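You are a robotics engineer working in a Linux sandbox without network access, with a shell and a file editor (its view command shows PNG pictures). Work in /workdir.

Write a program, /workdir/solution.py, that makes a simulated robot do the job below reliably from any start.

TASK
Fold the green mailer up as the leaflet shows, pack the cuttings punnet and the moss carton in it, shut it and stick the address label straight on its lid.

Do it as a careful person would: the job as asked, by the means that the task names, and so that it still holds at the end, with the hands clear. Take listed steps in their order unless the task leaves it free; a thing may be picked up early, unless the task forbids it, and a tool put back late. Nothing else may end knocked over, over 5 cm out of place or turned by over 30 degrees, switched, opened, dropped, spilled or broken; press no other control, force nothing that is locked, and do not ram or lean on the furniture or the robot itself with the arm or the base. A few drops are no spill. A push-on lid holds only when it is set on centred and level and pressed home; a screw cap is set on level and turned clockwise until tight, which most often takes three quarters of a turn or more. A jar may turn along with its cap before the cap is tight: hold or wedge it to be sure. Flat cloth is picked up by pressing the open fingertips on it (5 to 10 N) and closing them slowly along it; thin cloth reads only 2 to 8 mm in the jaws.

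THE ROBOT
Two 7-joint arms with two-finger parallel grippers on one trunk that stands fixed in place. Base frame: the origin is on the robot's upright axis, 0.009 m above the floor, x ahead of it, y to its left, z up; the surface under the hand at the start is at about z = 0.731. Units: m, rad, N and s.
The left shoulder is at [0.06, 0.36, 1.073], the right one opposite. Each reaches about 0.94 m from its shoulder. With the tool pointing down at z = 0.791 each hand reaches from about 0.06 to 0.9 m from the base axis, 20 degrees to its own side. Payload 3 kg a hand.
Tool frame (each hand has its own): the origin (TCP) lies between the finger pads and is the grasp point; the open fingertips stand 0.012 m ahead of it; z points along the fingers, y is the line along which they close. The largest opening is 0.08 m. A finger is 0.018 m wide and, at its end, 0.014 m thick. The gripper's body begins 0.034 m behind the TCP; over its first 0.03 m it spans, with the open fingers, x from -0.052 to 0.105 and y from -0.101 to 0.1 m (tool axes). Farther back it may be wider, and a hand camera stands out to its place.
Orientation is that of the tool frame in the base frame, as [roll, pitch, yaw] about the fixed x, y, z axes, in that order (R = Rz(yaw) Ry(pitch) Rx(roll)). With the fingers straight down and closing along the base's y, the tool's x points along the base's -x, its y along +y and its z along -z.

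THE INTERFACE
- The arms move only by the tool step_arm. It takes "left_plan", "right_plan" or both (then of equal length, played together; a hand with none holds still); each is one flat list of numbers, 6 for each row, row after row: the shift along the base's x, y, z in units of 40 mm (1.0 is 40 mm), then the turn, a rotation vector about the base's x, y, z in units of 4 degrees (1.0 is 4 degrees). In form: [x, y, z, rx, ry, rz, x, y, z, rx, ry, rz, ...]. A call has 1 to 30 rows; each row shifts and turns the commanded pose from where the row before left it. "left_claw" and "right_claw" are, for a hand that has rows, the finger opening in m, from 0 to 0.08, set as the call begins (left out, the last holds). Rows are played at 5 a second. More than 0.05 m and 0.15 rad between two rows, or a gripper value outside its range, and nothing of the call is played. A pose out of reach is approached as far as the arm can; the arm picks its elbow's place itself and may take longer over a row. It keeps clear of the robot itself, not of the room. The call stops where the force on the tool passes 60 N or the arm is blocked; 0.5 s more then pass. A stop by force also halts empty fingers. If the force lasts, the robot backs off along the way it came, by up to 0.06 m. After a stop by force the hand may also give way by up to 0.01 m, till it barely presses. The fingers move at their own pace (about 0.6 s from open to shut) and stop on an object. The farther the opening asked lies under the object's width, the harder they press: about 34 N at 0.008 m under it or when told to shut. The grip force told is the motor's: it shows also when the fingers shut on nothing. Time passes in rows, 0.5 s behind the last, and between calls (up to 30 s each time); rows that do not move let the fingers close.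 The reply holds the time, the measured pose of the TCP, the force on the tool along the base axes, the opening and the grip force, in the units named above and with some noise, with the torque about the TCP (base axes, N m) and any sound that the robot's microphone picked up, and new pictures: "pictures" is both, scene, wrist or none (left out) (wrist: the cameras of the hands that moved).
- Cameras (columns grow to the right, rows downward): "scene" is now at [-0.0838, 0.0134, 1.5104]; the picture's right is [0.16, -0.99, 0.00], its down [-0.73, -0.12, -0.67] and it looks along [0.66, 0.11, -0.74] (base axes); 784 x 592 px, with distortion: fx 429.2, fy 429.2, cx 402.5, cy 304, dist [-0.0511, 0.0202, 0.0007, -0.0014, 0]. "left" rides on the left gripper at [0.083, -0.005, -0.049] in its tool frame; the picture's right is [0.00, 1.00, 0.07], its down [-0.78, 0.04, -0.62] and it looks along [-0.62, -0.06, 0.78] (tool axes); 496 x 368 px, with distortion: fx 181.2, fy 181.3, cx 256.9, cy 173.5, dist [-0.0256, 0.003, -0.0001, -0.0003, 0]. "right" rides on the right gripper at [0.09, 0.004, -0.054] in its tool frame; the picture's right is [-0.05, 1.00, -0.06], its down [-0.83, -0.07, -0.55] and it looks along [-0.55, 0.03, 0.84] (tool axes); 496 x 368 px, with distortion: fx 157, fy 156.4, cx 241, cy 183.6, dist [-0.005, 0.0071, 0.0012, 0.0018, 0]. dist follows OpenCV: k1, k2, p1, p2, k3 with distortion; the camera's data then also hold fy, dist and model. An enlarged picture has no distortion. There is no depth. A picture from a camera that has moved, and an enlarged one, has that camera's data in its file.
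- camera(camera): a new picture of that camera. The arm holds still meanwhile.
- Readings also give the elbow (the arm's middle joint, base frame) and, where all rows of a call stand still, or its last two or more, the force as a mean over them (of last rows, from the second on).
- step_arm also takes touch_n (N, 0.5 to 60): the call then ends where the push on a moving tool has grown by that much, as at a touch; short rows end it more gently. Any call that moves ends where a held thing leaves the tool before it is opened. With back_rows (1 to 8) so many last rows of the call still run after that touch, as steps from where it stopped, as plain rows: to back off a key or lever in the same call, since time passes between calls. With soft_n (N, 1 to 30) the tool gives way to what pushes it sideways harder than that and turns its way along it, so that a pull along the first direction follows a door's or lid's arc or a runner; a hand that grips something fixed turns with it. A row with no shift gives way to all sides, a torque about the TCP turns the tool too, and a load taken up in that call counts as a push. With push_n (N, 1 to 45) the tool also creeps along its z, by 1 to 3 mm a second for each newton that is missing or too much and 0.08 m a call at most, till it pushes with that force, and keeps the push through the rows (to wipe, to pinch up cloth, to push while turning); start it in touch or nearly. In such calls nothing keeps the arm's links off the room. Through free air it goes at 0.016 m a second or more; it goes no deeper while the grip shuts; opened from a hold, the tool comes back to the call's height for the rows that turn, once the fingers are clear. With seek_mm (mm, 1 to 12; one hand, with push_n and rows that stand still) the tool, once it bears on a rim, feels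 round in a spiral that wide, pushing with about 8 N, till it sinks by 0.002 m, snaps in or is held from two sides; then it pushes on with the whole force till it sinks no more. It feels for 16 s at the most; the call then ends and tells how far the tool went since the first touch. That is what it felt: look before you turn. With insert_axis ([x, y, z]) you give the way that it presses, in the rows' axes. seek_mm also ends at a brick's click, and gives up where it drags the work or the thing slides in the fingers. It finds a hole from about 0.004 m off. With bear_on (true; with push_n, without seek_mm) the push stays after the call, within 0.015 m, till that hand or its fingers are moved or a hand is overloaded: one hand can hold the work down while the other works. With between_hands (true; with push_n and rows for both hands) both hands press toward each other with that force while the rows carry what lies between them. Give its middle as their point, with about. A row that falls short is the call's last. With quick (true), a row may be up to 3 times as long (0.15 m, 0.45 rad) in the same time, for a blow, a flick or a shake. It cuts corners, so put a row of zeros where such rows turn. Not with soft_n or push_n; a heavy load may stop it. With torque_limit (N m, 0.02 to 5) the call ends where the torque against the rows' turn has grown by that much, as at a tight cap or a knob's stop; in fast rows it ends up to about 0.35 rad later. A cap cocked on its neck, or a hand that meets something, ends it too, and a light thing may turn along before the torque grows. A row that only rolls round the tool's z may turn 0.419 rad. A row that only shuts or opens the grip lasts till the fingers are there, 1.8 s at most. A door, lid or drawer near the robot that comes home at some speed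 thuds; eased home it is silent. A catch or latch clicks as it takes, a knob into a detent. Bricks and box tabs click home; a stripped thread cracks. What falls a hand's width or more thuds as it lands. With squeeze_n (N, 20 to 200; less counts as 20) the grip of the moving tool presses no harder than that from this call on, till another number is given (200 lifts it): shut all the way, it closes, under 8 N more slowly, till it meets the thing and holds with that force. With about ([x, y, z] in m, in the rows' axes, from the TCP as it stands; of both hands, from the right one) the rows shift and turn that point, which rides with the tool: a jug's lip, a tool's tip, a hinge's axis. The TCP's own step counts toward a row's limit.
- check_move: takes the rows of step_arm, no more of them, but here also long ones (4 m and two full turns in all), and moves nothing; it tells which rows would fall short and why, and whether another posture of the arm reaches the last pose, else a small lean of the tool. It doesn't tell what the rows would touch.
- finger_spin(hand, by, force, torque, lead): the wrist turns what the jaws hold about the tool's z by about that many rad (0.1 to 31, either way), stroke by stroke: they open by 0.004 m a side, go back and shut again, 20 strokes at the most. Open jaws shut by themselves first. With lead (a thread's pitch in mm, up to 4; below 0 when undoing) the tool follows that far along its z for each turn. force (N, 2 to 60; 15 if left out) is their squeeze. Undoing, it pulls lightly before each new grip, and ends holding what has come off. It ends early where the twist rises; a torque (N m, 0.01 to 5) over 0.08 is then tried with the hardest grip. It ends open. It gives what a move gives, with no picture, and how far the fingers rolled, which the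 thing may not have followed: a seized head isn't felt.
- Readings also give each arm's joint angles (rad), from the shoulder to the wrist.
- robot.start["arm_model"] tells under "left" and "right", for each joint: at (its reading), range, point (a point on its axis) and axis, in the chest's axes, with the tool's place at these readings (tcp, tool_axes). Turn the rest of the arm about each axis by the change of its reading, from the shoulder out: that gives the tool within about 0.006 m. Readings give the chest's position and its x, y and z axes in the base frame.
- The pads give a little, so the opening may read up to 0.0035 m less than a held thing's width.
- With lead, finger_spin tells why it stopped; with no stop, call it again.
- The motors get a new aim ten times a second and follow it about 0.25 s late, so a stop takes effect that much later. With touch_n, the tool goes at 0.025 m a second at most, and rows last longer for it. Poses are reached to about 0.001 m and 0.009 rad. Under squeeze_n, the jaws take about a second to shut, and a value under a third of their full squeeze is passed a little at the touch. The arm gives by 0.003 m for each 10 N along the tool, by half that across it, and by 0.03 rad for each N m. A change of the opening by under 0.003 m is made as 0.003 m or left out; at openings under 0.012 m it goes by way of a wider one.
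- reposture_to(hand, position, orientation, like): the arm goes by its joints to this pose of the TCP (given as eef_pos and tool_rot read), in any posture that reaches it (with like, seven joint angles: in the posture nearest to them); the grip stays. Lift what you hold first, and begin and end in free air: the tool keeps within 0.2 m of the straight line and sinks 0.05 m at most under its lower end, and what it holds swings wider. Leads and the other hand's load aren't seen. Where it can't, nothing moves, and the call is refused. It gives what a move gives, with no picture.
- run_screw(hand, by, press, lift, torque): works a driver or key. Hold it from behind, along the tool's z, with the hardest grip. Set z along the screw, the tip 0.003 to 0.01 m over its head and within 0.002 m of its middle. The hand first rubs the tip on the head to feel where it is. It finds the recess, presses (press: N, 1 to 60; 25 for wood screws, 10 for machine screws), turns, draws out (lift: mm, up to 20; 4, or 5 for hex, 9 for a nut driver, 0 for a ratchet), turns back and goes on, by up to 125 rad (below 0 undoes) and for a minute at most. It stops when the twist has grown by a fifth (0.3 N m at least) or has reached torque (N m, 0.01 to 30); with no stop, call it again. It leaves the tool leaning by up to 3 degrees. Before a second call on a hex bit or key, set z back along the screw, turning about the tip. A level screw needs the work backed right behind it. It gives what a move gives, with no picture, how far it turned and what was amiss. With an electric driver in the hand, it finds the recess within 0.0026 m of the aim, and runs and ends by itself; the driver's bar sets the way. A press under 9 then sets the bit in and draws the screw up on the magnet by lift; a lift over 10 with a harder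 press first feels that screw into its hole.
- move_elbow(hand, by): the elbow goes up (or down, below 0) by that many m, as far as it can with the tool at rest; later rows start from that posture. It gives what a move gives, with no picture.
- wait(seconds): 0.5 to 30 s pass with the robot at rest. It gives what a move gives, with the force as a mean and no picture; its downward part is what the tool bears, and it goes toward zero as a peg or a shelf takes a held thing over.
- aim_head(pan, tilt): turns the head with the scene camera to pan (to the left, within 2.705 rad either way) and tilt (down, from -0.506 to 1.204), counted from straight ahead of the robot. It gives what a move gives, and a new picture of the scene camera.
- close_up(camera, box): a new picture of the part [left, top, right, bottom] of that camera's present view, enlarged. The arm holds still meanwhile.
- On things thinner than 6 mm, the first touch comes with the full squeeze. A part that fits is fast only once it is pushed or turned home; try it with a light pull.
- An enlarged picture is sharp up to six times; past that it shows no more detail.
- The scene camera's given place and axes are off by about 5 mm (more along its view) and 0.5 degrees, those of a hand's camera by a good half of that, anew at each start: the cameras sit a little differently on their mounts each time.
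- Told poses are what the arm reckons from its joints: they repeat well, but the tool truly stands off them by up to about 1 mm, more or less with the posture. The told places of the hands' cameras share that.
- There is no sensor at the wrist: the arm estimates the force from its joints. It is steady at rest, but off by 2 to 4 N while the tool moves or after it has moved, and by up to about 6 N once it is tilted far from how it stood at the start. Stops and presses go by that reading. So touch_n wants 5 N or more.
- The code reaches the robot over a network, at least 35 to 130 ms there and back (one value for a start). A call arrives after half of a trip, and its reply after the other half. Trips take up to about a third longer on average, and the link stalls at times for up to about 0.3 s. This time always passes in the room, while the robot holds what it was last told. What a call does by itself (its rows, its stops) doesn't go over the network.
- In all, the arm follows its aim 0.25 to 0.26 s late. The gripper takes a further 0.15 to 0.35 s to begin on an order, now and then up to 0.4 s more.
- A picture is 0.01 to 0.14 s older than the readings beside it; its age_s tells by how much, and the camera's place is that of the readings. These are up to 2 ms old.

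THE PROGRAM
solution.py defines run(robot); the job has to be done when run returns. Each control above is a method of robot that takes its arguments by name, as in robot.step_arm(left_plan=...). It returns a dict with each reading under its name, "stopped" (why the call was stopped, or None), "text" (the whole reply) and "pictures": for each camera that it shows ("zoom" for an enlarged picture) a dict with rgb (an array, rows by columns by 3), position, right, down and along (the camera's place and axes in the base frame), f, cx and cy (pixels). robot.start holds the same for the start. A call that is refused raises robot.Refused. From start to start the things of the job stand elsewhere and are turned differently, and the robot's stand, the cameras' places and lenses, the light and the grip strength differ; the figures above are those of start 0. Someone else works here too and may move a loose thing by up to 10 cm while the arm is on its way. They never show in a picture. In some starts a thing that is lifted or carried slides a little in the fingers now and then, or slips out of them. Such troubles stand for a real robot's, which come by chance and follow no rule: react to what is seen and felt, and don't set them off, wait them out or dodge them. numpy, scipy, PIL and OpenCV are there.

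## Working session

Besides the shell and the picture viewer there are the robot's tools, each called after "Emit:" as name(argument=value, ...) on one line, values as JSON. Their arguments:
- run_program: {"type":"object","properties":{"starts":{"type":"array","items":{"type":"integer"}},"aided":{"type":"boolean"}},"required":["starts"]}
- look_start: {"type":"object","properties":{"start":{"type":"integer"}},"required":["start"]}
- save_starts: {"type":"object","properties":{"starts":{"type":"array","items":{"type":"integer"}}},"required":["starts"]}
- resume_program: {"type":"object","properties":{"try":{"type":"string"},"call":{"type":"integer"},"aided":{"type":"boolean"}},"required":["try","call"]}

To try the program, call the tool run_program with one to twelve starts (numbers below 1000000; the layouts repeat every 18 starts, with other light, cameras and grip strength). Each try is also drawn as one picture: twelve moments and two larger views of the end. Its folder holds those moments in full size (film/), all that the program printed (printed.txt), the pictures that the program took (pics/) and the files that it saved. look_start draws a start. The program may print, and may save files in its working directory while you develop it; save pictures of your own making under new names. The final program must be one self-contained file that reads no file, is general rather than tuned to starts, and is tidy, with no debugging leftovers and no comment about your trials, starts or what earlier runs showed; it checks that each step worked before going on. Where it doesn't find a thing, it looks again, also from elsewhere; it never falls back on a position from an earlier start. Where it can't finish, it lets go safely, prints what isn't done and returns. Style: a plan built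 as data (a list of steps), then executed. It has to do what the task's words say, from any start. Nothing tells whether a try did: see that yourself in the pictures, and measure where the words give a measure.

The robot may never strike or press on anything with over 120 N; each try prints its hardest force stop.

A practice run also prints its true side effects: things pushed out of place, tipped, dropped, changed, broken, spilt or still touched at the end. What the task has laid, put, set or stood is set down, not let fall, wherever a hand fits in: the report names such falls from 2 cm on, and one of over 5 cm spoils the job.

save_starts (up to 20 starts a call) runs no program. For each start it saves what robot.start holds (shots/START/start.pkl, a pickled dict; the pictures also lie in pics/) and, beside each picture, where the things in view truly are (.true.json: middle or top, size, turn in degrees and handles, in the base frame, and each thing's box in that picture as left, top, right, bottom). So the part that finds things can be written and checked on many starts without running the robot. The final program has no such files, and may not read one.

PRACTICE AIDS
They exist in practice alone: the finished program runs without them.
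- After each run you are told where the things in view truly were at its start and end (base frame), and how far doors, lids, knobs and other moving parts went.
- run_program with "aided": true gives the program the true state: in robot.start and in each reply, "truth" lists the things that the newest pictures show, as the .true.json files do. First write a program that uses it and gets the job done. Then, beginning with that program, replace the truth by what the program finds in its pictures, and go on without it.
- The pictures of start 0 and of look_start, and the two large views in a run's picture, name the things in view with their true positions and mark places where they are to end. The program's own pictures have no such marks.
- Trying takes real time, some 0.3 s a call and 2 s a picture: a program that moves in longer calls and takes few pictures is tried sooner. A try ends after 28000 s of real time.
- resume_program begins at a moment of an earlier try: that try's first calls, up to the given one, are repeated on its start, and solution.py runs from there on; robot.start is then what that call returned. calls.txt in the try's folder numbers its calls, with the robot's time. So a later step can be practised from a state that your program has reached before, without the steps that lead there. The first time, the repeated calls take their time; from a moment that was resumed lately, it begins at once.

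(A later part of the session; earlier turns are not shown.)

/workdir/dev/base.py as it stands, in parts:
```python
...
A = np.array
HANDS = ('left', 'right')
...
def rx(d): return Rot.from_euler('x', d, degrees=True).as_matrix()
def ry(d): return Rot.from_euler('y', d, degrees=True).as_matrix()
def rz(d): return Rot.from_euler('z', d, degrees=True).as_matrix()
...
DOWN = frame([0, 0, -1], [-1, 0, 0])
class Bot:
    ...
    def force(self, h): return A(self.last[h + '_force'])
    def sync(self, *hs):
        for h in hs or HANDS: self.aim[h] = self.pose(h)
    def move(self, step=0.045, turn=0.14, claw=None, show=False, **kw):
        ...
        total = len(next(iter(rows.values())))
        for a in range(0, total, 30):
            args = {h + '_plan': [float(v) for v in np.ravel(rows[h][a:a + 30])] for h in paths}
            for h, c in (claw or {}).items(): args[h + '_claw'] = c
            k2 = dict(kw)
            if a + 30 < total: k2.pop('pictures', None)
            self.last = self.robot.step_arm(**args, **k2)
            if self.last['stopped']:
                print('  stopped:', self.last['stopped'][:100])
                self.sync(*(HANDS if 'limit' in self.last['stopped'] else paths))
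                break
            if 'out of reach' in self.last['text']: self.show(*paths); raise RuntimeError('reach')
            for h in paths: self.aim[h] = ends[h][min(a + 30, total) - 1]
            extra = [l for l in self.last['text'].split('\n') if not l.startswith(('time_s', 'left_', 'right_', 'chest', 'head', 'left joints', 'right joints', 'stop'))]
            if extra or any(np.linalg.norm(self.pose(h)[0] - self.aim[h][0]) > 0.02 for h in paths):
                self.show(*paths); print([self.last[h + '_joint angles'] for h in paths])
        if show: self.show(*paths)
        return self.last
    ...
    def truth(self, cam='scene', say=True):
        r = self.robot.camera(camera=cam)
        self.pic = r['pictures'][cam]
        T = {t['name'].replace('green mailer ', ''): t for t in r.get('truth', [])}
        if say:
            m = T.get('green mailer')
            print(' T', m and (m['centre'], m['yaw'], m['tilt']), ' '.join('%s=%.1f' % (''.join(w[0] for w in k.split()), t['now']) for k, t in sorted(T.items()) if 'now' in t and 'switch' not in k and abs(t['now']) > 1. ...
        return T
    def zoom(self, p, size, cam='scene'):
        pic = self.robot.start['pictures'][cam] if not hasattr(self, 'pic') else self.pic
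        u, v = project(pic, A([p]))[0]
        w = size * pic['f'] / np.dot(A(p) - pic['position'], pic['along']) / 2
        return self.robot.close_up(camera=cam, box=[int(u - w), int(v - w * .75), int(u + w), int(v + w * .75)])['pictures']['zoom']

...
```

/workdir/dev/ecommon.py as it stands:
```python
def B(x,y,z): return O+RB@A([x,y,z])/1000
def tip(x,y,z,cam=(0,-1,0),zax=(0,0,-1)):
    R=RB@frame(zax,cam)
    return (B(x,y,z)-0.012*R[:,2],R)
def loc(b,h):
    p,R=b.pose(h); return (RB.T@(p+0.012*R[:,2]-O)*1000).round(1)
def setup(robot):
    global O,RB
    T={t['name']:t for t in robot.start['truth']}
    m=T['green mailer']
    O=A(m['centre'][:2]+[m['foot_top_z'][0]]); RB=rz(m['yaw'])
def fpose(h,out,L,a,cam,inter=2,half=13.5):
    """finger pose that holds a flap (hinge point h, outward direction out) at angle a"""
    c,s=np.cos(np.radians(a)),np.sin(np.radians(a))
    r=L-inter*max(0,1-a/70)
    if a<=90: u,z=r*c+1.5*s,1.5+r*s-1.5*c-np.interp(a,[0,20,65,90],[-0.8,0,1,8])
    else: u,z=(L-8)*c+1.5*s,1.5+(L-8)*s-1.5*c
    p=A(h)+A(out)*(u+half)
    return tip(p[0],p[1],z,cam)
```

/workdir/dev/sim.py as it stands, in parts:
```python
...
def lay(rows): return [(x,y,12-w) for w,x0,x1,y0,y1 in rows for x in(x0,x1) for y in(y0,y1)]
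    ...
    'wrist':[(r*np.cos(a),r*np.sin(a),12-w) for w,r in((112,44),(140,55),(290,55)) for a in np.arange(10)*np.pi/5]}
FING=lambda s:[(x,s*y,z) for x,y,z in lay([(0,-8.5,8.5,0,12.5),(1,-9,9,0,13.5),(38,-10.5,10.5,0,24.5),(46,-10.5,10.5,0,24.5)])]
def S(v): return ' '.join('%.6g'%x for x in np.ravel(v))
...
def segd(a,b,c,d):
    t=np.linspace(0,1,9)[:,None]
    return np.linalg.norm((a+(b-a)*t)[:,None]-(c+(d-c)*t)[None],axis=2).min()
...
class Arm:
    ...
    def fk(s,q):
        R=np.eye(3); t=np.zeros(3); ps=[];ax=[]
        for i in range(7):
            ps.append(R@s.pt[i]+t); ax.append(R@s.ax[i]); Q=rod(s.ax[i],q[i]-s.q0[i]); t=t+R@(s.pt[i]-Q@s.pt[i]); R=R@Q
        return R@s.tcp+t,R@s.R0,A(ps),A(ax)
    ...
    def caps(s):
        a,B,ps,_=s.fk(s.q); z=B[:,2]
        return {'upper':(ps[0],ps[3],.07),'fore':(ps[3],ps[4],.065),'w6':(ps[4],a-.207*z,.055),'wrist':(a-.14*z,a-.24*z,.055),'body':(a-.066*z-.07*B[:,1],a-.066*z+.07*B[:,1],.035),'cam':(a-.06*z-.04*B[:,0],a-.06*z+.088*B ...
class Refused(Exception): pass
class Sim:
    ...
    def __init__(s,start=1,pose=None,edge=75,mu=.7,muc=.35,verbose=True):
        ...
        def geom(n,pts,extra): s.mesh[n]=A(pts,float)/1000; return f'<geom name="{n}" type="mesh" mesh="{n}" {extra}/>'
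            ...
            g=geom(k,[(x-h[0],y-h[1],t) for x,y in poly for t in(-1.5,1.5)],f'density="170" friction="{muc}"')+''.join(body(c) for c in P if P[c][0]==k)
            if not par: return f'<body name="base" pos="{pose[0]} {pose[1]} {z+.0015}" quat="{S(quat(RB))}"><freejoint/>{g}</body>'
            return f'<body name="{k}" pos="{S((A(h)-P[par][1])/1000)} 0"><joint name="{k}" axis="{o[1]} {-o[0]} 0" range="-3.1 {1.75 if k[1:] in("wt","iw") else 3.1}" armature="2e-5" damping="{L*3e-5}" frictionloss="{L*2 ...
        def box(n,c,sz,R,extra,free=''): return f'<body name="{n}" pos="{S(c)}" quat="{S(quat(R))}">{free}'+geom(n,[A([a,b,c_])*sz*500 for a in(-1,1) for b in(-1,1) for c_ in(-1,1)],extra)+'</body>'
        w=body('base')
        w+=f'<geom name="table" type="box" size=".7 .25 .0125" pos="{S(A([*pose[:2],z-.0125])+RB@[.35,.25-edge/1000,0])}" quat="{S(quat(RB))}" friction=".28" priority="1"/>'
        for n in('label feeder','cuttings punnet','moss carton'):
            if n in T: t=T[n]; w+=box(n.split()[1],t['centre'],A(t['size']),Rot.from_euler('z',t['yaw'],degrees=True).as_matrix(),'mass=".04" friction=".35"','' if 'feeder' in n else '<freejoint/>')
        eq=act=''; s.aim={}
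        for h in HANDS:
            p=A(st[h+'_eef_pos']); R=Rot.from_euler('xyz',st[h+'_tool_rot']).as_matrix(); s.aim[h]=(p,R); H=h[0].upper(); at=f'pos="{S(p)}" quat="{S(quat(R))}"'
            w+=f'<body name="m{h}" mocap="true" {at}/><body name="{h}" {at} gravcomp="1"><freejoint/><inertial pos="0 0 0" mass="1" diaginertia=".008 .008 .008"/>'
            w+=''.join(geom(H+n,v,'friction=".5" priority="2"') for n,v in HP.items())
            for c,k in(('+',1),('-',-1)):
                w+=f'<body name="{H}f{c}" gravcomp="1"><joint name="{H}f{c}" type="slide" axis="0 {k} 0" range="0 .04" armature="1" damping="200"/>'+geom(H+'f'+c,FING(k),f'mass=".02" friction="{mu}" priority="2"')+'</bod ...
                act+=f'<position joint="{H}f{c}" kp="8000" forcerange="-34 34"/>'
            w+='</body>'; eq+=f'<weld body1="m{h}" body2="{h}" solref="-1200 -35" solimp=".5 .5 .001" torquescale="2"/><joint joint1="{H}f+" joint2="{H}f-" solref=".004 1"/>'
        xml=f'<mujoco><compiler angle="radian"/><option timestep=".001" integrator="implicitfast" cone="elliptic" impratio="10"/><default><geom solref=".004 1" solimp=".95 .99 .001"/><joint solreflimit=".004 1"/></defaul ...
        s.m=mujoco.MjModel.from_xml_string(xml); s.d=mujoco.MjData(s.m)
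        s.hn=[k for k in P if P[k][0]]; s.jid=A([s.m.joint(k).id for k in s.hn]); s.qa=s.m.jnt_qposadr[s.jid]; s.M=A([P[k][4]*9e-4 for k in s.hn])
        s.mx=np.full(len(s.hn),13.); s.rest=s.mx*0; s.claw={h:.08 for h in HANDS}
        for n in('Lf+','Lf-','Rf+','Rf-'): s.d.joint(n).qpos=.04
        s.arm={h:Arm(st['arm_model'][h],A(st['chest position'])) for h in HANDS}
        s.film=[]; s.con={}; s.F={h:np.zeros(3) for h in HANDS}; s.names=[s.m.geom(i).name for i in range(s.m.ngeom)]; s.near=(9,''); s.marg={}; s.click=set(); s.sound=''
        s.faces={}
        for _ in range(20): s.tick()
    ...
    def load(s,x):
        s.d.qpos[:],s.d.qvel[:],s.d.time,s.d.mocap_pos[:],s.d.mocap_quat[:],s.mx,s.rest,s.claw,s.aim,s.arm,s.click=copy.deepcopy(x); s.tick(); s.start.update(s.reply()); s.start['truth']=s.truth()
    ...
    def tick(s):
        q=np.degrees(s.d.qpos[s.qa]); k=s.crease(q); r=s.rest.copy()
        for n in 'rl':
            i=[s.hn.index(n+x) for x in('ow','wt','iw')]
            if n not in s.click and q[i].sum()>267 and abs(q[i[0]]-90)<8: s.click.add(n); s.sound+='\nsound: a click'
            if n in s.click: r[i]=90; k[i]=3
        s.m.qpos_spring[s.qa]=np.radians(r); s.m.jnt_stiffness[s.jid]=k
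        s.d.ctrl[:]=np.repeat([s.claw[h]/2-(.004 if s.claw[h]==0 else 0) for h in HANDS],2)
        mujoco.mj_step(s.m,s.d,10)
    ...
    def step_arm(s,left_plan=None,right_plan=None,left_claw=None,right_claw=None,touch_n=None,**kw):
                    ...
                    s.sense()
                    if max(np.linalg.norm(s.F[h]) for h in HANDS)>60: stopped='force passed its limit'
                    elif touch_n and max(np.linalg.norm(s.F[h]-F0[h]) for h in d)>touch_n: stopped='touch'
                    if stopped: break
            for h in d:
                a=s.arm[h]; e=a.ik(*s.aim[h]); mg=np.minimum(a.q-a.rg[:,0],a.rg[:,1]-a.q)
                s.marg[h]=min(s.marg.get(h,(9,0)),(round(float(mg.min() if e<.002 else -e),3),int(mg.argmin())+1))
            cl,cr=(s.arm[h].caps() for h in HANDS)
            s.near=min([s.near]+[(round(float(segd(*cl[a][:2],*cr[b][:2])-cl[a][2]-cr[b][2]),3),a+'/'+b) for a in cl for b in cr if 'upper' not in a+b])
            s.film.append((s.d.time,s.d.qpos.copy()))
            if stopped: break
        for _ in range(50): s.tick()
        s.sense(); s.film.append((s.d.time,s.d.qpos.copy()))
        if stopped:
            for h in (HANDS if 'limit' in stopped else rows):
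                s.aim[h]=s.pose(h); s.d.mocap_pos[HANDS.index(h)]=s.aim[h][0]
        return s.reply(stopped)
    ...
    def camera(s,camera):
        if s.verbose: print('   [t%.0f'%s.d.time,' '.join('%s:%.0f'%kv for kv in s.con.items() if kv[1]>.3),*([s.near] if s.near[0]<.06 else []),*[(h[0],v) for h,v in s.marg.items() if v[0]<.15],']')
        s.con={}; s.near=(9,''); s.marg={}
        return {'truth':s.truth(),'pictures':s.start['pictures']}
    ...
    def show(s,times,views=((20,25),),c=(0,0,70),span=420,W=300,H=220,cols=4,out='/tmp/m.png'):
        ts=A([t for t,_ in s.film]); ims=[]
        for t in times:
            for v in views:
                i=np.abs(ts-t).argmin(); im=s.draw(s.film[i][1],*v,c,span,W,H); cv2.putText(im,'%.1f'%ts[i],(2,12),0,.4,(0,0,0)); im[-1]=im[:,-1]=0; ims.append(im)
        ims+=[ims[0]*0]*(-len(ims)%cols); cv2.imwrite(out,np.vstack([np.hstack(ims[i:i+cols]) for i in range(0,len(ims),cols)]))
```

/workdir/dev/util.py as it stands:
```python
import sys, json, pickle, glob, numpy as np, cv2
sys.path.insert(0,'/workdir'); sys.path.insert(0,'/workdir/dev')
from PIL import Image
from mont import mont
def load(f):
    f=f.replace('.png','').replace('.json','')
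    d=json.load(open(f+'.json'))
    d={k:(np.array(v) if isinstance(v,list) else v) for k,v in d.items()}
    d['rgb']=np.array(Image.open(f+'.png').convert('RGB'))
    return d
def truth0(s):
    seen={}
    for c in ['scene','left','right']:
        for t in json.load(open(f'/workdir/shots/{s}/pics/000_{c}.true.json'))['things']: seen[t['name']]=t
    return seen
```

```bash
cd /workdir && sed -i "s/if 'out of reach' in self.last\['text'\]: self.show(\*paths); raise RuntimeError('reach')/if 'out of reach' in self.last['text']:\n                self.sync(*paths); raise RuntimeError([l for l in self.last['text'].split('\\\\n') if 'out of reach' in l][0][-110:])/; s/print('  stopped:', self.last\['stopped'\]\[:100\])/if 'as was asked' not in self.last['stopped']: print('  stopped:', self.last['stopped'][:100])/" dev/base.py && cat > dev/e9.py <<'E'
def run(robot):
    global O,RB
    setup(robot)
    b=Bot(robot)
    mode=int(robot.start['pictures']['scene']['f']*10)==3922
    F=lambda h='left':RB.T@b.force(h)
    if not mode:
        rng=np.random.default_rng(0); out=[]
        home={'left':A([.5,.42,1.0]),'right':A([.48,-.2,1.0])}
        for i in range(70):
            c=A([rng.uniform(.42,.55),rng.uniform(.05,.25),.95]); R={}
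            for h,s in(('left',1),('right',-1)):
                R[h]=rx(-s*rng.uniform(-10,35))@ry(rng.uniform(-20,10))@rz(-s*rng.uniform(-40,170))@DOWN
            try:
                b.move(**{h:[(home[h],b.aim[h][1]),(home[h],rz(-s*70)@DOWN),(home[h],R[h])] for h,s in(('left',1),('right',-1))})
                b.move(right=[(c,R['right'])],left=[(c+[rng.uniform(-.15,.2),.34,rng.uniform(-.04,.08)],R['left'])])
                b.move(left=[(c+[rng.uniform(-.05,.05),-.05,rng.uniform(-.04,.06)],R['left'])],step=.012)
                msg=b.last['stopped']
            except RuntimeError as e: msg=str(e)
            out.append([msg]+[list(map(float,b.last[h+k])) for k in('_joint angles','_force') for h in HANDS]); json.dump(out,open('arms.json','w'))
            try: b.move(left=[(b.aim['left'][0]+[0,.08,0],b.aim['left'][1])],right=[(b.aim['right'][0]-[0,.08,0],b.aim['right'][1])])
            except RuntimeError: pass
        return
    b.move(left=[tip(-230,-30,250,(-1,0,0))],claw={'left':0})
    b.move(right=[tip(120,0,150,(1,0,0)),tip(120,0,10,(1,0,0))],claw={'right':.06}); b.move(right=[tip(120,0,-14,(1,0,0))],step=.003)
    for name,g,z in(('shut',0,(0,0,-1)),('open',.04,(0,0,-1)),('p5',.04,(.087,0,-1)),('p15',.04,(.268,0,-1)),('p25',0,(.466,0,-1)),('r8',0,(0,.14,-1)),('r20',0,(0,.364,-1)),('r35',.08,(0,.7,-1))):
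        z0=32 if g>.05 else 5; T=lambda x,zz:tip(x,0,zz,(-1,0,0),z)
        b.move(left=[T(-130,z0+30),T(-130,z0+10)],claw={'left':g}); f0=F()
        b.move(left=[T(-120,z0+10)],step=.004); fa=F(); b.move(left=[T(-130,z0+10)],step=.004); fb=F()
        b.move(left=[T(-130,-10)],step=.002,touch_n=6); zt=loc(b,'left')[2]; ft=F()[2]-f0[2]
        b.move(left=[T(-130,zt-7)],step=.003); zp=loc(b,'left')
        b.move(left=[T(-110,zt-7)],step=.004); f1=F(); b.move(left=[T(-140,zt-7)],step=.004); f2=F()
        print(name,'z',zt,round(ft,1),zp,'N %.1f T %.1f free %.1f'%((f1[2]+f2[2])/2-f0[2],(f2[0]-f1[0])/2,(fb[0]-fa[0])/2))
        b.move(left=[T(-130,50)])
    b.truth()
    for cam in((-1,0,0),(0,-1,0)):
        b.move(left=[tip(-185,-140,50,cam)],claw={'left':0}); r=[]
        for d in(1,2,4,8,14,20,28,38):
            b.move(left=[tip(-185,-135,-d,cam)]); b.move(left=[tip(-185,-92,-d,cam)],step=.002,touch_n=7); r.append(loc(b,'left')[1:].tolist()); b.move(left=[tip(-185,-135,-d,cam)])
        print(cam,r)
    b.move(left=[tip(-185,-140,50,cam)],right=[tip(120,0,50,(1,0,0))])
E
cat dev/base.py dev/ecommon.py dev/e9.py > solution.py; cat > /tmp/t.py <<'E'
import sys,time; sys.path[:0]=['/workdir','/workdir/dev']
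from sim import *
import solution
s=Sim(1,edge=95); solution.run(s); s.camera('')
E
python3 /tmp/t.py 2>&1 | grep -v touch| cut -c1-250
```

```text
shut z 3.0 0.5 [-130.    -0.     2.9] N 13.9 T 8.8 free 0.0
open z 3.0 4.9 [-130.    -0.     2.9] N 14.0 T 8.8 free 0.0
p5 z 3.7 6.4 [-130.1   -0.     3.5] N 17.4 T 9.7 free 0.0
p15 z 5.2 6.2 [-130.   -0.    5.] N 17.6 T 9.8 free 0.0
p25 z 6.6 5.5 [-130.    -0.     6.4] N 15.1 T 9.2 free 0.0
r8 z 4.6 1.1 [-1.3e+02 -1.0e-01  4.3e+00] N 13.5 T 7.5 free 0.0
r20 z 7.2 4.5 [-130.    -0.     6.9] N 18.7 T 7.9 free 0.0
r35 z 32.4 9.7 [-1.30e+02 -1.00e-01  3.13e+01] N 15.3 T 7.6 free 0.0
   [t97 Rf+/row:23 Rf-/row:23 Lf+/low:16 Lf-/low:26 ('l', (-0.068, 6)) ]
 T ([0.4866, 0.1462, 0.7366], -98.7, 0) 
(-1, 0, 0) [[-108.0, -0.5], [-108.7, -1.9], [-109.3, -3.9], [-110.5, -8.0], [-112.3, -14.0], [-114.0, -20.0], [-116.3, -28.1], [-119.1, -38.2]]
(0, -1, 0) [[-104.0, -1.0], [-104.0, -2.0], [-104.1, -4.0], [-104.3, -8.0], [-104.5, -14.0], [-104.7, -20.0], [-104.9, -28.1], [-105.1, -38.1]]
   [t181 Rf+/row:23 Rf-/row:23 Lf+/table:7 Lf-/table:4 ('l', (-0.005, 6)) ]
```

```bash
cd /workdir && sed -i "s/(0,.14,-1)/(0,-.14,-1)/; s/(0,.364,-1)/(0,-.364,-1)/; s/(0,.7,-1)/(0,-.7,-1)/; s/tip(-185,/tip(-155,/g; s/-135,-d/-128,-d/g; s/-140,50/-128,50/g; s/-92,-d/-85,-d/" dev/e9.py && cat dev/base.py dev/ecommon.py dev/e9.py > solution.py
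```

```text
(no output)
```

Emit:
run_program(starts=[1,19], aided=true)

```text
start 1: the program ran to its end; ended at 199 s after 119 calls; force stops 0; side effects: none; picture: runs/016_start1/film.png
truly, at the start (base frame, m): green mailer middle [0.487, 0.145, 0.736], turned -99.0 degrees; cuttings punnet middle [0.497, -0.423, 0.746], turned -39.0 degrees; green mailer inside top [0.491, 0.144, 0.738], turned -99.0 degrees; moss carton middle [0.371, -0.183, 0.743], turned 68.0 degrees; address label middle [0.491, -0.254, 0.81], turned -81.0 degrees; label feeder middle [0.536, -0.247, 0.772], turned -81.0 degrees; mailer leaflet middle [0.689, -0.357, 0.876], turned -103.0 degrees; light switch rocker middle [0.873, 0.11, 1.188], turned to 7.0 degrees (shut -7.0, open 7.0); green mailer right inner wall middle [0.457, -0.042, 0.736], turned to -0.0 degrees (shut 90.0, open 0.0); green mailer back wall middle [0.57, 0.131, 0.736], turned to -0.0 degrees (shut 90.0, open 0.0); green mailer left back ear middle [0.585, 0.238, 0.736], turned to 0.0 degrees (shut 90.0, open 0.0); green mailer lid middle [0.65, 0.118, 0.736], turned to -0.0 degrees (shut 90.0, open 0.0); green mailer left lid wing middle [0.666, 0.217, 0.736], turned to 0.0 degrees (shut 90.0, open 0.0); green mailer right wall top middle [0.463, -0.008, 0.736], turned to -0.0 degrees (shut 90.0, open 0.0); clear pane middle [0.295, -0.527, 0.793], turned -138.0 degrees; green mailer left outer wall middle [0.507, 0.263, 0.736], turned to -0.0 degrees (shut 90.0, open 0.0)
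truly, at the end (base frame, m): green mailer middle [0.527, 0.219, 0.736], turned -98.0 degrees; cuttings punnet middle [0.497, -0.423, 0.746], turned -39.0 degrees; green mailer inside top [0.531, 0.218, 0.738], turned -98.0 degrees; moss carton middle [0.371, -0.183, 0.743], turned 68.0 degrees; address label middle [0.491, -0.254, 0.81], turned -81.0 degrees; green mailer right inner wall middle [0.502, 0.032, 0.736], turned to 0.0 degrees (shut 90.0, open 0.0); green mailer right wall top middle [0.506, 0.065, 0.736], turned to -0.0 degrees (shut 90.0, open 0.0); green mailer left front ear middle [0.461, 0.336, 0.736], turned to 0.0 degrees (shut 90.0, open 0.0); green mailer right outer wall middle [0.511, 0.1, 0.736], turned to -0.0 degrees (shut 90.0, open 0.0); green mailer front wall middle [0.445, 0.23, 0.736], turned to -0.0 degrees (shut 90.0, open 0.0); green mailer right front ear middle [0.432, 0.123, 0.736], turned to 0.0 degrees (shut 90.0, open 0.0); green mailer right back ear middle [0.593, 0.101, 0.736], turned to 0.0 degrees (shut 90.0, open 0.0); green mailer left outer wall middle [0.544, 0.338, 0.736], turned to -0.0 degrees (shut 90.0, open 0.0); green mailer left wall top middle [0.548, 0.372, 0.736], turned to 0.2 degrees (shut 90.0, open 0.0); green mailer left inner wall middle [0.553, 0.406, 0.736], turned to -0.0 degrees (shut 90.0, open 0.0); green mailer right lid wing middle [0.676, 0.097, 0.736], turned to 0.0 degrees (shut 90.0, open 0.0)
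truly, parts that move: light switch rocker turns from -7 (shut) to 7 (open) degrees: 7 at the start, 7 to 7 on the way, 7 at the end; green mailer right inner wall turns from 90 (shut) to 0 (open) degrees: -0 at the start, -0 to -0 on the way, 0 at the end; green mailer back wall turns from 90 (shut) to 0 (open) degrees: -0 at the start, -0 to -0 on the way, -0 at the end; green mailer left back ear turns from 90 (shut) to 0 (open) degrees: 0 at the start, 0 to 0 on the way, 0 at the end; green mailer lid turns from 90 (shut) to 0 (open) degrees: -0 at the start, -0 to -0 on the way, 0 at the end; green mailer left lid wing turns from 90 (shut) to 0 (open) degrees: 0 at the start, 0 to 0 on the way, 0 at the end; green mailer right wall top turns from 90 (shut) to 0 (open) degrees: -0 at the start, -0 to 0.4 on the way, -0 at the end; green mailer left outer wall turns from 90 (shut) to 0 (open) degrees: -0 at the start, -0 to -0 on the way, -0 at the end
shut z 3.8 3.4 [-129.5    1.2    3.6] N 16.4 T 5.1 free 0.5
open z 3.8 -0.2 [-130.     0.8    3.5] N 15.9 T 4.7 free 0.5
p5 z 4.6 -1.1 [-129.9    0.5    4.1] N 14.8 T 3.9 free 0.6
p15 z 5.9 0.3 [-130.3    1.5    5.7] N 16.8 T 4.1 free 1.0
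p25 z 7.3 0.9 [-130.5    1.     6.9] N 19.7 T 3.7 free 0.0
r8 z 5.5 0.6 [-129.7    0.8    4.8] N 16.0 T 5.0 free 0.9
r20 z 8.1 2.3 [-129.7    0.6    6.4] N 16.3 T 3.9 free 0.0
r35 z 34.6 0.9 [-129.7    0.6   32.1] N 13.0 T 3.6 free 0.2
 T ([0.518, 0.216, 0.736], -98.0, 0) 
(-1, 0, 0) [[-104.1, -1.6], [-104.3, -2.6], [-103.9, -3.7], [-104.2, -7.5], [-104.2, -14.1], [-107.2, -20.5], [-111.4, -27.7], [-115.2, -38.0]]
(0, -1, 0) [[-100.1, -1.8], [-100.0, -1.4], [-100.0, -4.4], [-100.1, -8.1], [-100.1, -13.8], [-100.2, -20.0], [-101.3, -27.8], [-102.6, -38.1]]

start 19: the program ran to its end; ended at 1091 s after 290 calls; force stops 36, the hardest at 76 N; side effects: none; picture: runs/016_start19/film.png
truly, at the start (base frame, m): green mailer middle [0.487, 0.145, 0.736], turned -99.0 degrees; cuttings punnet middle [0.498, -0.423, 0.746], turned -39.0 degrees; green mailer inside top [0.491, 0.144, 0.738], turned -99.0 degrees; moss carton middle [0.371, -0.183, 0.743], turned 68.0 degrees; address label middle [0.491, -0.254, 0.81], turned -81.0 degrees; mailer leaflet middle [0.69, -0.357, 0.876], turned -103.0 degrees; green mailer back wall middle [0.569, 0.131, 0.736], turned to -0.0 degrees (shut 90.0, open 0.0); green mailer left outer wall middle [0.507, 0.263, 0.736], turned to -0.0 degrees (shut 90.0, open 0.0); green mailer left back ear middle [0.585, 0.238, 0.736], turned to 0.0 degrees (shut 90.0, open 0.0); green mailer front wall middle [0.406, 0.158, 0.736], turned to -0.0 degrees (shut 90.0, open 0.0); green mailer left front ear middle [0.424, 0.264, 0.736], turned to -0.0 degrees (shut 90.0, open 0.0); green mailer left wall top middle [0.512, 0.298, 0.736], turned to -0.0 degrees (shut 90.0, open 0.0); label feeder middle [0.536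, -0.247, 0.772], turned -81.0 degrees; green mailer right back ear middle [0.551, 0.026, 0.736], turned to 0.0 degrees (shut 90.0, open 0.0); green mailer right outer wall middle [0.468, 0.026, 0.736], turned to -0.0 degrees (shut 90.0, open 0.0); green mailer lid middle [0.65, 0.118, 0.736], turned to -0.0 degrees (shut 90.0, open 0.0)
truly, at the end (base frame, m): green mailer middle [0.487, 0.145, 0.736], turned -99.0 degrees; cuttings punnet middle [0.498, -0.423, 0.746], turned -39.0 degrees; green mailer inside top [0.491, 0.144, 0.738], turned -99.0 degrees; moss carton middle [0.371, -0.183, 0.743], turned 68.0 degrees; address label middle [0.491, -0.254, 0.81], turned -81.0 degrees; green mailer right inner wall middle [0.457, -0.042, 0.736], turned to -0.0 degrees (shut 90.0, open 0.0); green mailer right wall top middle [0.463, -0.008, 0.736], turned to -0.0 degrees (shut 90.0, open 0.0); green mailer right outer wall middle [0.468, 0.026, 0.736], turned to -0.0 degrees (shut 90.0, open 0.0); green mailer right front ear middle [0.39, 0.052, 0.736], turned to -0.0 degrees (shut 90.0, open 0.0); green mailer right back ear middle [0.551, 0.026, 0.736], turned to 0.0 degrees (shut 90.0, open 0.0); green mailer front wall middle [0.406, 0.158, 0.736], turned to -0.0 degrees (shut 90.0, open 0.0); green mailer left front ear middle [0.424, 0.264, 0.736], turned to -0.0 degrees (shut 90.0, open 0.0); green mailer right lid wing middle [0.634, 0.02, 0.736], turned to 0.0 degrees (shut 90.0, open 0.0); green mailer left outer wall middle [0.507, 0.263, 0.736], turned to -0.0 degrees (shut 90.0, open 0.0); green mailer back wall middle [0.569, 0.131, 0.736], turned to -0.0 degrees (shut 90.0, open 0.0); label feeder middle [0.536, -0.247, 0.772], turned -81.0 degrees
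truly, parts that move: green mailer back wall turns from 90 (shut) to 0 (open) degrees: -0 at the start, -0 to -0 on the way, -0 at the end; green mailer left outer wall turns from 90 (shut) to 0 (open) degrees: -0 at the start, -0 to -0 on the way, -0 at the end; green mailer left back ear turns from 90 (shut) to 0 (open) degrees: 0 at the start, 0 to 0 on the way, 0 at the end; green mailer front wall turns from 90 (shut) to 0 (open) degrees: -0 at the start, -0 to -0 on the way, -0 at the end; green mailer left front ear turns from 90 (shut) to 0 (open) degrees: -0 at the start, -0 to -0 on the way, -0 at the end; green mailer left wall top turns from 90 (shut) to 0 (open) degrees: -0 at the start, -0 to -0 on the way, -0 at the end; green mailer right back ear turns from 90 (shut) to 0 (open) degrees: 0 at the start, 0 to 0 on the way, 0 at the end; green mailer right outer wall turns from 90 (shut) to 0 (open) degrees: -0 at the start, -0 to -0 on the way, -0 at the end
imit at 61 N (the readings are from
  stopped: stopped in row 30 (right hand): the force on the tool passed its limit at 71 N (the readings are fro
  stopped: stopped in row 24 (left hand): the force on the tool passed its limit at 75 N (the readings are from
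  stopped: stopped in row 27 (left hand): the force on the tool passed its limit at 72 N (the readings are from
  stopped: stopped in row 29 (right hand): the force on the tool passed its limit at 60 N (the readings are fro
  stopped: stopped in row 26 (left hand): the force on the tool passed its limit at 68 N (the readings are from
  stopped: stopped in row 27 (left hand): the force on the tool passed its limit at 67 N (the readings are from
  stopped: stopped in row 29 (right hand): the force on the tool passed its limit at 70 N (the readings are fro
  stopped: stopped in row 3 (left hand): the force on the tool passed its limit at 64 N (the readings are from 
  stopped: stopped in row 27 (left hand): the force on the tool passed its limit at 66 N (the readings are from
  stopped: stopped in row 26 (left hand): the force on the tool passed its limit at 67 N (the readings are from
  stopped: stopped in row 2 (left hand): the force on the tool passed its limit at 73 N (the readings are from 
  stopped: stopped in row 30 (left hand): the force on the tool passed its limit at 69 N (the readings are from
  stopped: stopped in row 30 (right hand): the force on the tool passed its limit at 69 N (the readings are fro
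  stopped: stopped in row 27 (left hand): the force on the tool passed its limit at 64 N (the readings are from
  stopped: stopped in row 26 (left hand): the force on the tool passed its limit at 69 N (the readings are from
  stopped: stopped in row 22 (left hand): the force on the tool passed its limit at 64 N (the readings are from
  stopped: stopped in row 25 (left hand): the force on the tool passed its limit at 70 N (the readings are from
  stopped: stopped in row 30 (right hand): the force on the tool passed its limit at 60 N (the readings are fro
  stopped: stopped in row 26 (left hand): the force on the tool passed its limit at 66 N (the readings are from
  stopped: stopped in row 29 (left hand): the force on the tool passed its limit at 62 N (the readings are from
  stopped: stopped in row 26 (left hand): the force on the tool passed its limit at 76 N (the readings are from
  stopped: stopped in row 30 (left hand): the force on the tool passed its limit at 71 N (the readings are from
```

```bash
cd /workdir
cat > /tmp/t.py <<'E'
import sys,json; sys.path[:0]=['/workdir','/workdir/dev']
from sim import *
st=pickle.load(open('shots/19/start.pkl','rb')); arm={h:Arm(st['arm_model'][h],A(st['chest position'])) for h in HANDS}
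D=json.load(open('runs/016_start19/arms.json'))
def caps(s,sg):
    a,B,ps,ax=s.fk(s.q); z=B[:,2]; u=ax[4]*np.sign(ax[4]@(ps[3]-ps[4])); n=ax[5]*sg; W=ps[4]
    return {'fore':(W+.3*u,W+.21*u,.06),'side':(W+.075*n+.14*u,W+.085*n,.04),'hub':(W+.06*n,W-.01*n,.052),'w6':(W,a-.207*z,.05),'wrist':(a-.14*z,a-.25*z,.045),'pilot':(a-.128*z,a-.128*z+.06*B[:,0],.03),'body':(a-.066*z-.072*B[:,1],a-.066*z+.072*B[:,1],.033),'cam':(a-.06*z-.04*B[:,0],a-.06*z+.088*B[:,0],.02)}
for sg in(1,-1):
  res={}
  for msg,ql,qr,fl,fr in D:
    arm['left'].q=A(ql);arm['right'].q=A(qr); cl,cr=(caps(arm[h],sg) for h in HANDS)
    d=min((round(1000*(segd(*cl[a][:2],*cr[b][:2])-cl[a][2]-cr[b][2])),a+'/'+b) for a in cl for b in cr)
    res.setdefault('arm' if msg and 'other arm' in msg else 'force' if msg and 'limit' in msg else 'other',[]).append(d)
  for k,v in res.items(): print(sg,k,len(v),np.percentile([x[0] for x in v],[0,10,50,90,100]),sorted(v)[-4:])
E
python3 /tmp/t.py
```

```text
1 arm 69 [-17.  -11.2  -1.    9.   26. ] [(15, 'body/body'), (15, 'body/hub'), (19, 'body/wrist'), (26, 'body/hub')]
1 other 1 [207. 207. 207. 207. 207.] [(207, 'body/body')]
-1 arm 69 [-17.  -11.2  -1.    9.   31. ] [(15, 'body/body'), (19, 'body/wrist'), (27, 'cam/wrist'), (31, 'cam/cam')]
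-1 other 1 [207. 207. 207. 207. 207.] [(207, 'body/body')]
```

```bash
cd /workdir && python3 - <<'E'
s=open('dev/sim.py').read()
i=s.index("        a,B,ps,_=s.fk(s.q); z=B[:,2]"); j=s.index("class Refused")
s=s[:i]+"""        a,B,ps,ax=s.fk(s.q); z=B[:,2]; u=ax[4]*np.sign(ax[4]@(ps[3]-ps[4])); n=ax[5]; W=ps[4]
        return {'elbow':(ps[3]-.06*ax[3],ps[3]+.06*ax[3],.06),'fore':(W+.36*u,W+.21*u,.06),'side+':(W+.075*n+.14*u,W+.085*n,.04),'side-':(W-.075*n+.14*u,W-.085*n,.04),'w6':(W,a-.207*z,.052),'wrist':(a-.14*z,a-.25*z,.045),'pilot':(a-.128*z,a-.128*z+.06*B[:,0],.03),'body':(a-.066*z-.072*B[:,1],a-.066*z+.072*B[:,1],.033),'cam':(a-.06*z-.04*B[:,0],a-.06*z+.088*B[:,0],.02)}
"""+s[j:]
s=s.replace("FING=lambda s:[(x,s*y,z) for x,y,z in lay([(0,-8.5,8.5,0,12.5),(1,-9,9,0,13.5),(38,-10.5,10.5,0,24.5),(46,-10.5,10.5,0,24.5)])]",
"FING=lambda s:[(x,s*y,z) for x,y,z in lay([(0,-8.4,8.4,0,12.8),(.6,-9,9,0,13.3),(17,-9,9,0,13.3)])]\nROOT=lambda s:[(x,s*y,z) for x,y,z in lay([(15,-9,9,.5,13.3),(30,-10.5,10.5,.5,21.5),(38,-11.5,11.5,.5,24.5),(46,-11.5,11.5,.5,24.5)])]")
s=s.replace("""priority="2"')+'</body>'""","""priority="2"')+geom(H+'g'+c,ROOT(k),f'mass=".02" friction="{mu}" priority="2"')+'</body>'""")
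s=s.replace("    'wrist':","    'pilot':lay([(115,30,88,-22,22),(160,30,88,-22,22)]),\n    'wrist':")
s=s.replace("""<joint joint1="{H}f+" joint2="{H}f-" solref=".004 1"/>""","""<joint joint1="{H}f+" joint2="{H}f-" solref="-500 -30" solimp=".5 .5 .001"/>""")
s=s.replace("""                act+=f'<position joint="{H}f{c}" kp="8000" forcerange="-34 34"/>'\n""","")
s=s.replace("            w+='</body>'; eq+=","""            ten+=f'<fixed name="{H}"><joint joint="{H}f+" coef=".5"/><joint joint="{H}f-" coef=".5"/></fixed>'; act+=f'<position tendon="{H}" kp="16000" forcerange="-60 60"/>'\n            w+='</body>'; eq+=""")
s=s.replace("eq=act=''","eq=act=ten=''").replace("<actuator>{act}","<tendon>{ten}</tendon><actuator>{act}").replace("np.repeat([s.claw[h]/2-(.004 if s.claw[h]==0 else 0) for h in HANDS],2)","[s.claw[h]/2-(.004 if s.claw[h]==0 else 0) for h in HANDS]")
s=s.replace("""            s.near=min([s.near]+[(round(float(segd(*cl[a][:2],*cr[b][:2])-cl[a][2]-cr[b][2]),3),a+'/'+b) for a in cl for b in cr if 'upper' not in a+b])""",
"""            pl,pr=(A([np.linspace(v[0],v[1],7) for v in c.values()]) for c in(cl,cr)); rr=A([v[2] for v in cl.values()])
            D=np.linalg.norm(pl[:,None,:,None]-pr[None,:,None],axis=-1).min((2,3))-rr[:,None]-rr; ia,ib=np.unravel_index(D.argmin(),D.shape)
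            s.near=min(s.near,(round(float(D.min()),3),list(cl)[ia]+'/'+list(cl)[ib]))""")
s=s.replace("s.near[0]<.06","s.near[0]<.03")
open('dev/sim.py','w').write(s)
E
cat > dev/e10.py <<'E'
def d2(a): return A([np.cos(np.radians(a)),np.sin(np.radians(a))])
def run(robot):
    global O,RB
    setup(robot)
    b=Bot(robot)
    F=lambda h='left':(RB.T@b.force(h)).round(1)
    def re():
        global O,RB
        m=b.truth()['green mailer']; O=A(m['centre'][:2]+[O[2]]); RB=rz(m['yaw'])
    b.move(left=[tip(-230,-30,250,(-1,0,0))],claw={'left':0})
    G=lambda z,x=120:tip(x,0,z,(1,0,0))
    b.move(right=[G(150),G(10)],claw={'right':.06}); b.move(right=[G(-14)],step=.003); print(F('right'),end='')
    for name,g,z in(('shut',0,(0,0,-1)),('p15',.04,(.268,0,-1)),('r20',0,(0,-.364,-1))):
        z0={'shut':3.8,'p15':5.9,'r20':8.1}[name]; T=lambda x,zz:tip(x,0,zz,(-1,0,0),z)
        b.move(left=[T(-130,z0+30),T(-130,z0+5)],claw={'left':g}); f0=F(); print(F('right'),end='')
        b.move(left=[T(-130,z0-6)],step=.003)
        b.move(left=[T(-110,z0-6)],step=.004); f1=F(); b.move(left=[T(-130,z0-6)],step=.004); f2=F()
        print(name,'N %.1f T %.1f'%((f1[2]+f2[2])/2-f0[2],(f2[0]-f1[0])/2),F('right'),end='')
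        b.move(left=[T(-130,30)]); b.truth()
    b.move(left=[T(-130,-5)],step=.002,touch_n=6); print(b.last['stopped'],F('right'),loc(b,'right'))
    b.move(right=[G(10)]); print(loc(b,'right')); b.sync()
    b.move(left=[T(-130,30),tip(-200,-60,100,(-1,0,0))]); re()
    H=lambda z,x=72:tip(x,0,z+3.8,(1,0,0),(-.42,0,-.91))
    b.move(right=[H(30),H(8)],claw={'right':.05}); b.move(right=[H(-6)],step=.003); re()
    def P(a,x):
        c=A([0,1.5])+(63-np.interp(a,[0,60],[3,0]))*d2(a)+1.5*d2(a-90)-np.interp(a,[0,90],[10,13])*d2(max(a,90))
        return tip(x,-51.5-c[0]-9,c[1],(0,-1,0),(.15,0,-1))
    def go(a0,a1,x):
        b.move(left=[P(a,x) for a in np.linspace(a0,a1,int(abs(a1-a0)/5)+2)])
        print(a1,F()[1:],end=''); b.truth()
    p,R=P(0,-60)
    b.move(left=[(p+RB@[-.1,-.012,.1],R),(p+RB@[0,-.012,.03],R),(p+RB@[0,-.012,0],R)]); b.move(left=[(p,R)],step=.003)
    go(0,15,-60); go(15,50,-60)
    b.move(right=[H(30),H(30,195),H(8,195)]); b.move(right=[H(-6,195)],step=.003); re()
    b.move(left=[P(0,-60),P(0,-20)]); a0=0
    for a in (90,120,135,150,50,160,172,130,60,180,60):
        go(a0,a,-20); a0=a
    b.zoom(B(0,-30,0),.35)
    Q=lambda a,dz=0:tip(-20,-51.5-61*d2(a)[0]+10.5,-8+63*d2(a)[1]+dz,(0,-1,0))
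    b.move(left=[(P(60,-20)[0]+[0,0,.06],P(60,-20)[1]),Q(115,50),Q(115)])
    for a in (80,70,55,30):
        pp=[Q(x) for x in list(range(100,a,-5))+[a]]
        b.move(left=pp); print(a,F()[1:],end=''); b.truth()
        b.move(left=pp[::-1]+[Q(105)]); b.truth()
E
cat dev/base.py dev/ecommon.py dev/e10.py > solution.py; cat > /tmp/t.py <<'E'
import sys,time; sys.path[:0]=['/workdir','/workdir/dev']
from sim import *
import solution
s=Sim(1,edge=95); solution.run(s); s.camera('')
E
python3 /tmp/t.py 2>&1 | sed 's/Rf[^ ]*//g' | tr -s ' ' | cut -c1-150 | sed -n '1,30p'
```

```text
[ 0.1 0. 44.7][ 0.2 0.3 41.2]shut N 13.9 T 7.3 [-0.3 -0. 43.1] [t16 Lf+/low:10 Lf-/low:10 ]
 T ([0.487, 0.145, 0.7365], -99.0, 0) 
[-0.2 -0. 42.7]p15 N 14.4 T 7.7 [-0.4 -0.1 42.6] [t23 Lf+/low:8 Lf-/low:8 ]
 T ([0.4869, 0.1451, 0.7366], -99.0, 0) 
[-0.3 -0. 42.5]r20 N 13.3 T 5.7 [-0.4 -0.1 42.6] [t30 Lf+/low:18 ]
 T ([0.4869, 0.1451, 0.7365], -99.0, 0) 
 stopped: touch
touch [-0.2 -0. 42.2] [120. -0. 2.7]
[120. 0. 10.]
 [t35 Lf+/low:8 ]
 T ([0.4869, 0.1451, 0.7365], -99.0, 0) 
 [t38 ]
 T ([0.4869, 0.1451, 0.7365], -99.0, 0) 
15 [-2.2 -1.5] [t44 Lf+/fw:1 Lg+/fw:1 Lf-/fw:3 ('l', (0.104, 4)) ]
 T ([0.4886, 0.1446, 0.7366], -99.8, 0) fw=9.4
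50 [-4.6 0.7] [t47 Lf-/fw:5 ]
 T ([0.4913, 0.1442, 0.7365], -101.1, 0) fw=40.1
 [t50 Lf-/fw:5 ]
 T ([0.5111, 0.1313, 0.7367], -110.8, 0) fw=15.4
 stopped: force passed its limit
90 [0. 0.] [t55 Lf+/table:64 Lg+/fw:1 Lf-/fw:1 Lf+/fw:1 ]
 T ([0.517, 0.1288, 0.7366], -112.5, 0) fw=15.2
120 [0. 0.] [t57 ]
 T ([0.517, 0.1288, 0.7366], -112.5, 0) fw=15.2
135 [0. 0.] [t59 ]
 T ([0.517, 0.1288, 0.7366], -112.5, 0) fw=15.2
150 [0. 0.] [t60 ]
 T ([0.517, 0.1288, 0.7366], -112.5, 0) fw=15.2
50 [0. 0.] [t65 ]
 T ([0.517, 0.1288, 0.7366], -112.5, 0) fw=15.2
```

```bash
cd /workdir && python3 - <<'E'
s=open('dev/e10.py').read()
s=s.replace("claw={'right':.05}); b.move(right=[H(-6)]","claw={'right':.07}); b.move(right=[H(-11)]")
s=s.replace("go(15,50,-60)","go(15,60,-60); b.move(left=[tip(-60,-135,30,(0,-1,0),(.15,0,-1))])")
s=s.replace("H(30,195),H(8,195)]); b.move(right=[H(-6,195)]","H(30,146),H(8,146)],claw={'right':.078}); b.move(right=[H(-11,146)]")
s=s.replace("b.move(left=[P(0,-60),P(0,-20)]); a0=0","b.move(left=[tip(-20,-135,6,(0,-1,0),(.15,0,-1))]); b.move(left=[P(15,-20)],step=.004); a0=15")
open('dev/e10.py','w').write(s)
E
cat dev/base.py dev/ecommon.py dev/e10.py > solution.py; python3 /tmp/t.py 2>&1 | sed 's/Rf[^ ]*//g' | tr -s ' ' | cut -c1-130 | sed -n '20,32p;40,44p'
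```

```text
90 [-2.6 1.1] [t57 Lf+/fw:1 Lg+/fw:2 Lf-/fw:4 ]
 T ([0.4992, 0.1426, 0.7367], -104.4, 0) fw=83.5
120 [-2.6 2.7] [t59 Lf-/fw:3 Lf+/fw:4 ]
 T ([0.5006, 0.1421, 0.7365], -104.8, 0) fw=109.8
135 [-2. 3.2] [t61 Lf+/fw:4 ]
 T ([0.5011, 0.142, 0.7365], -105.0, 0) fw=125.8
150 [-3. 7.4] [t62 Lf+/fw:8 lfe/low:6 base/rfe:20 base/lfe:20 rfe/row:6 ]
 T ([0.5015, 0.1418, 0.7365], -105.1, 0) fw=140.6 lfe=-8.2 rfe=-8.2
50 [0. 0.] [t67 base/rfe:20 base/lfe:20 Lf+/fw:8 rfe/row:5 lfe/low:5 Lf-/fw:2 ]
 T ([0.5043, 0.1413, 0.7366], -106.2, 0) fw=71.9
160 [-1.6 9.4] [t73 Lf-/fw:2 Lf+/fw:11 lfe/low:6 base/rfe:37 base/lfe:37 rfe/row:6 ]
 T ([0.5056, 0.1412, 0.7365], -106.6, 0) fw=148.6 lfe=-26.2 rfe=-26.2
172 [-0.8 12.4] [t74 base/rfe:31 base/lfe:61 Lf+/fw:10 Lbody/lfe:2 ]
60 [0. 0.] [t91 base/rfe:21 base/lfe:84 Lf+/fw:12 Lbody/lfe:5 Lf-/fw:2 ]
 T ([0.5118, 0.1398, 0.7367], -108.8, 0) fw=89.1 lfe=-40.7 rfe=-60.0
80 [4.1 3. ] [t95 Lf+/fw:7 ]
 T ([0.5041, 0.1411, 0.745], -106.3, 2) fw=65.0 lfe=-27.7 rfe=-60.2 row=-12.1 rwt=9.1
 [t96 Lf+/fw:5 ]
```

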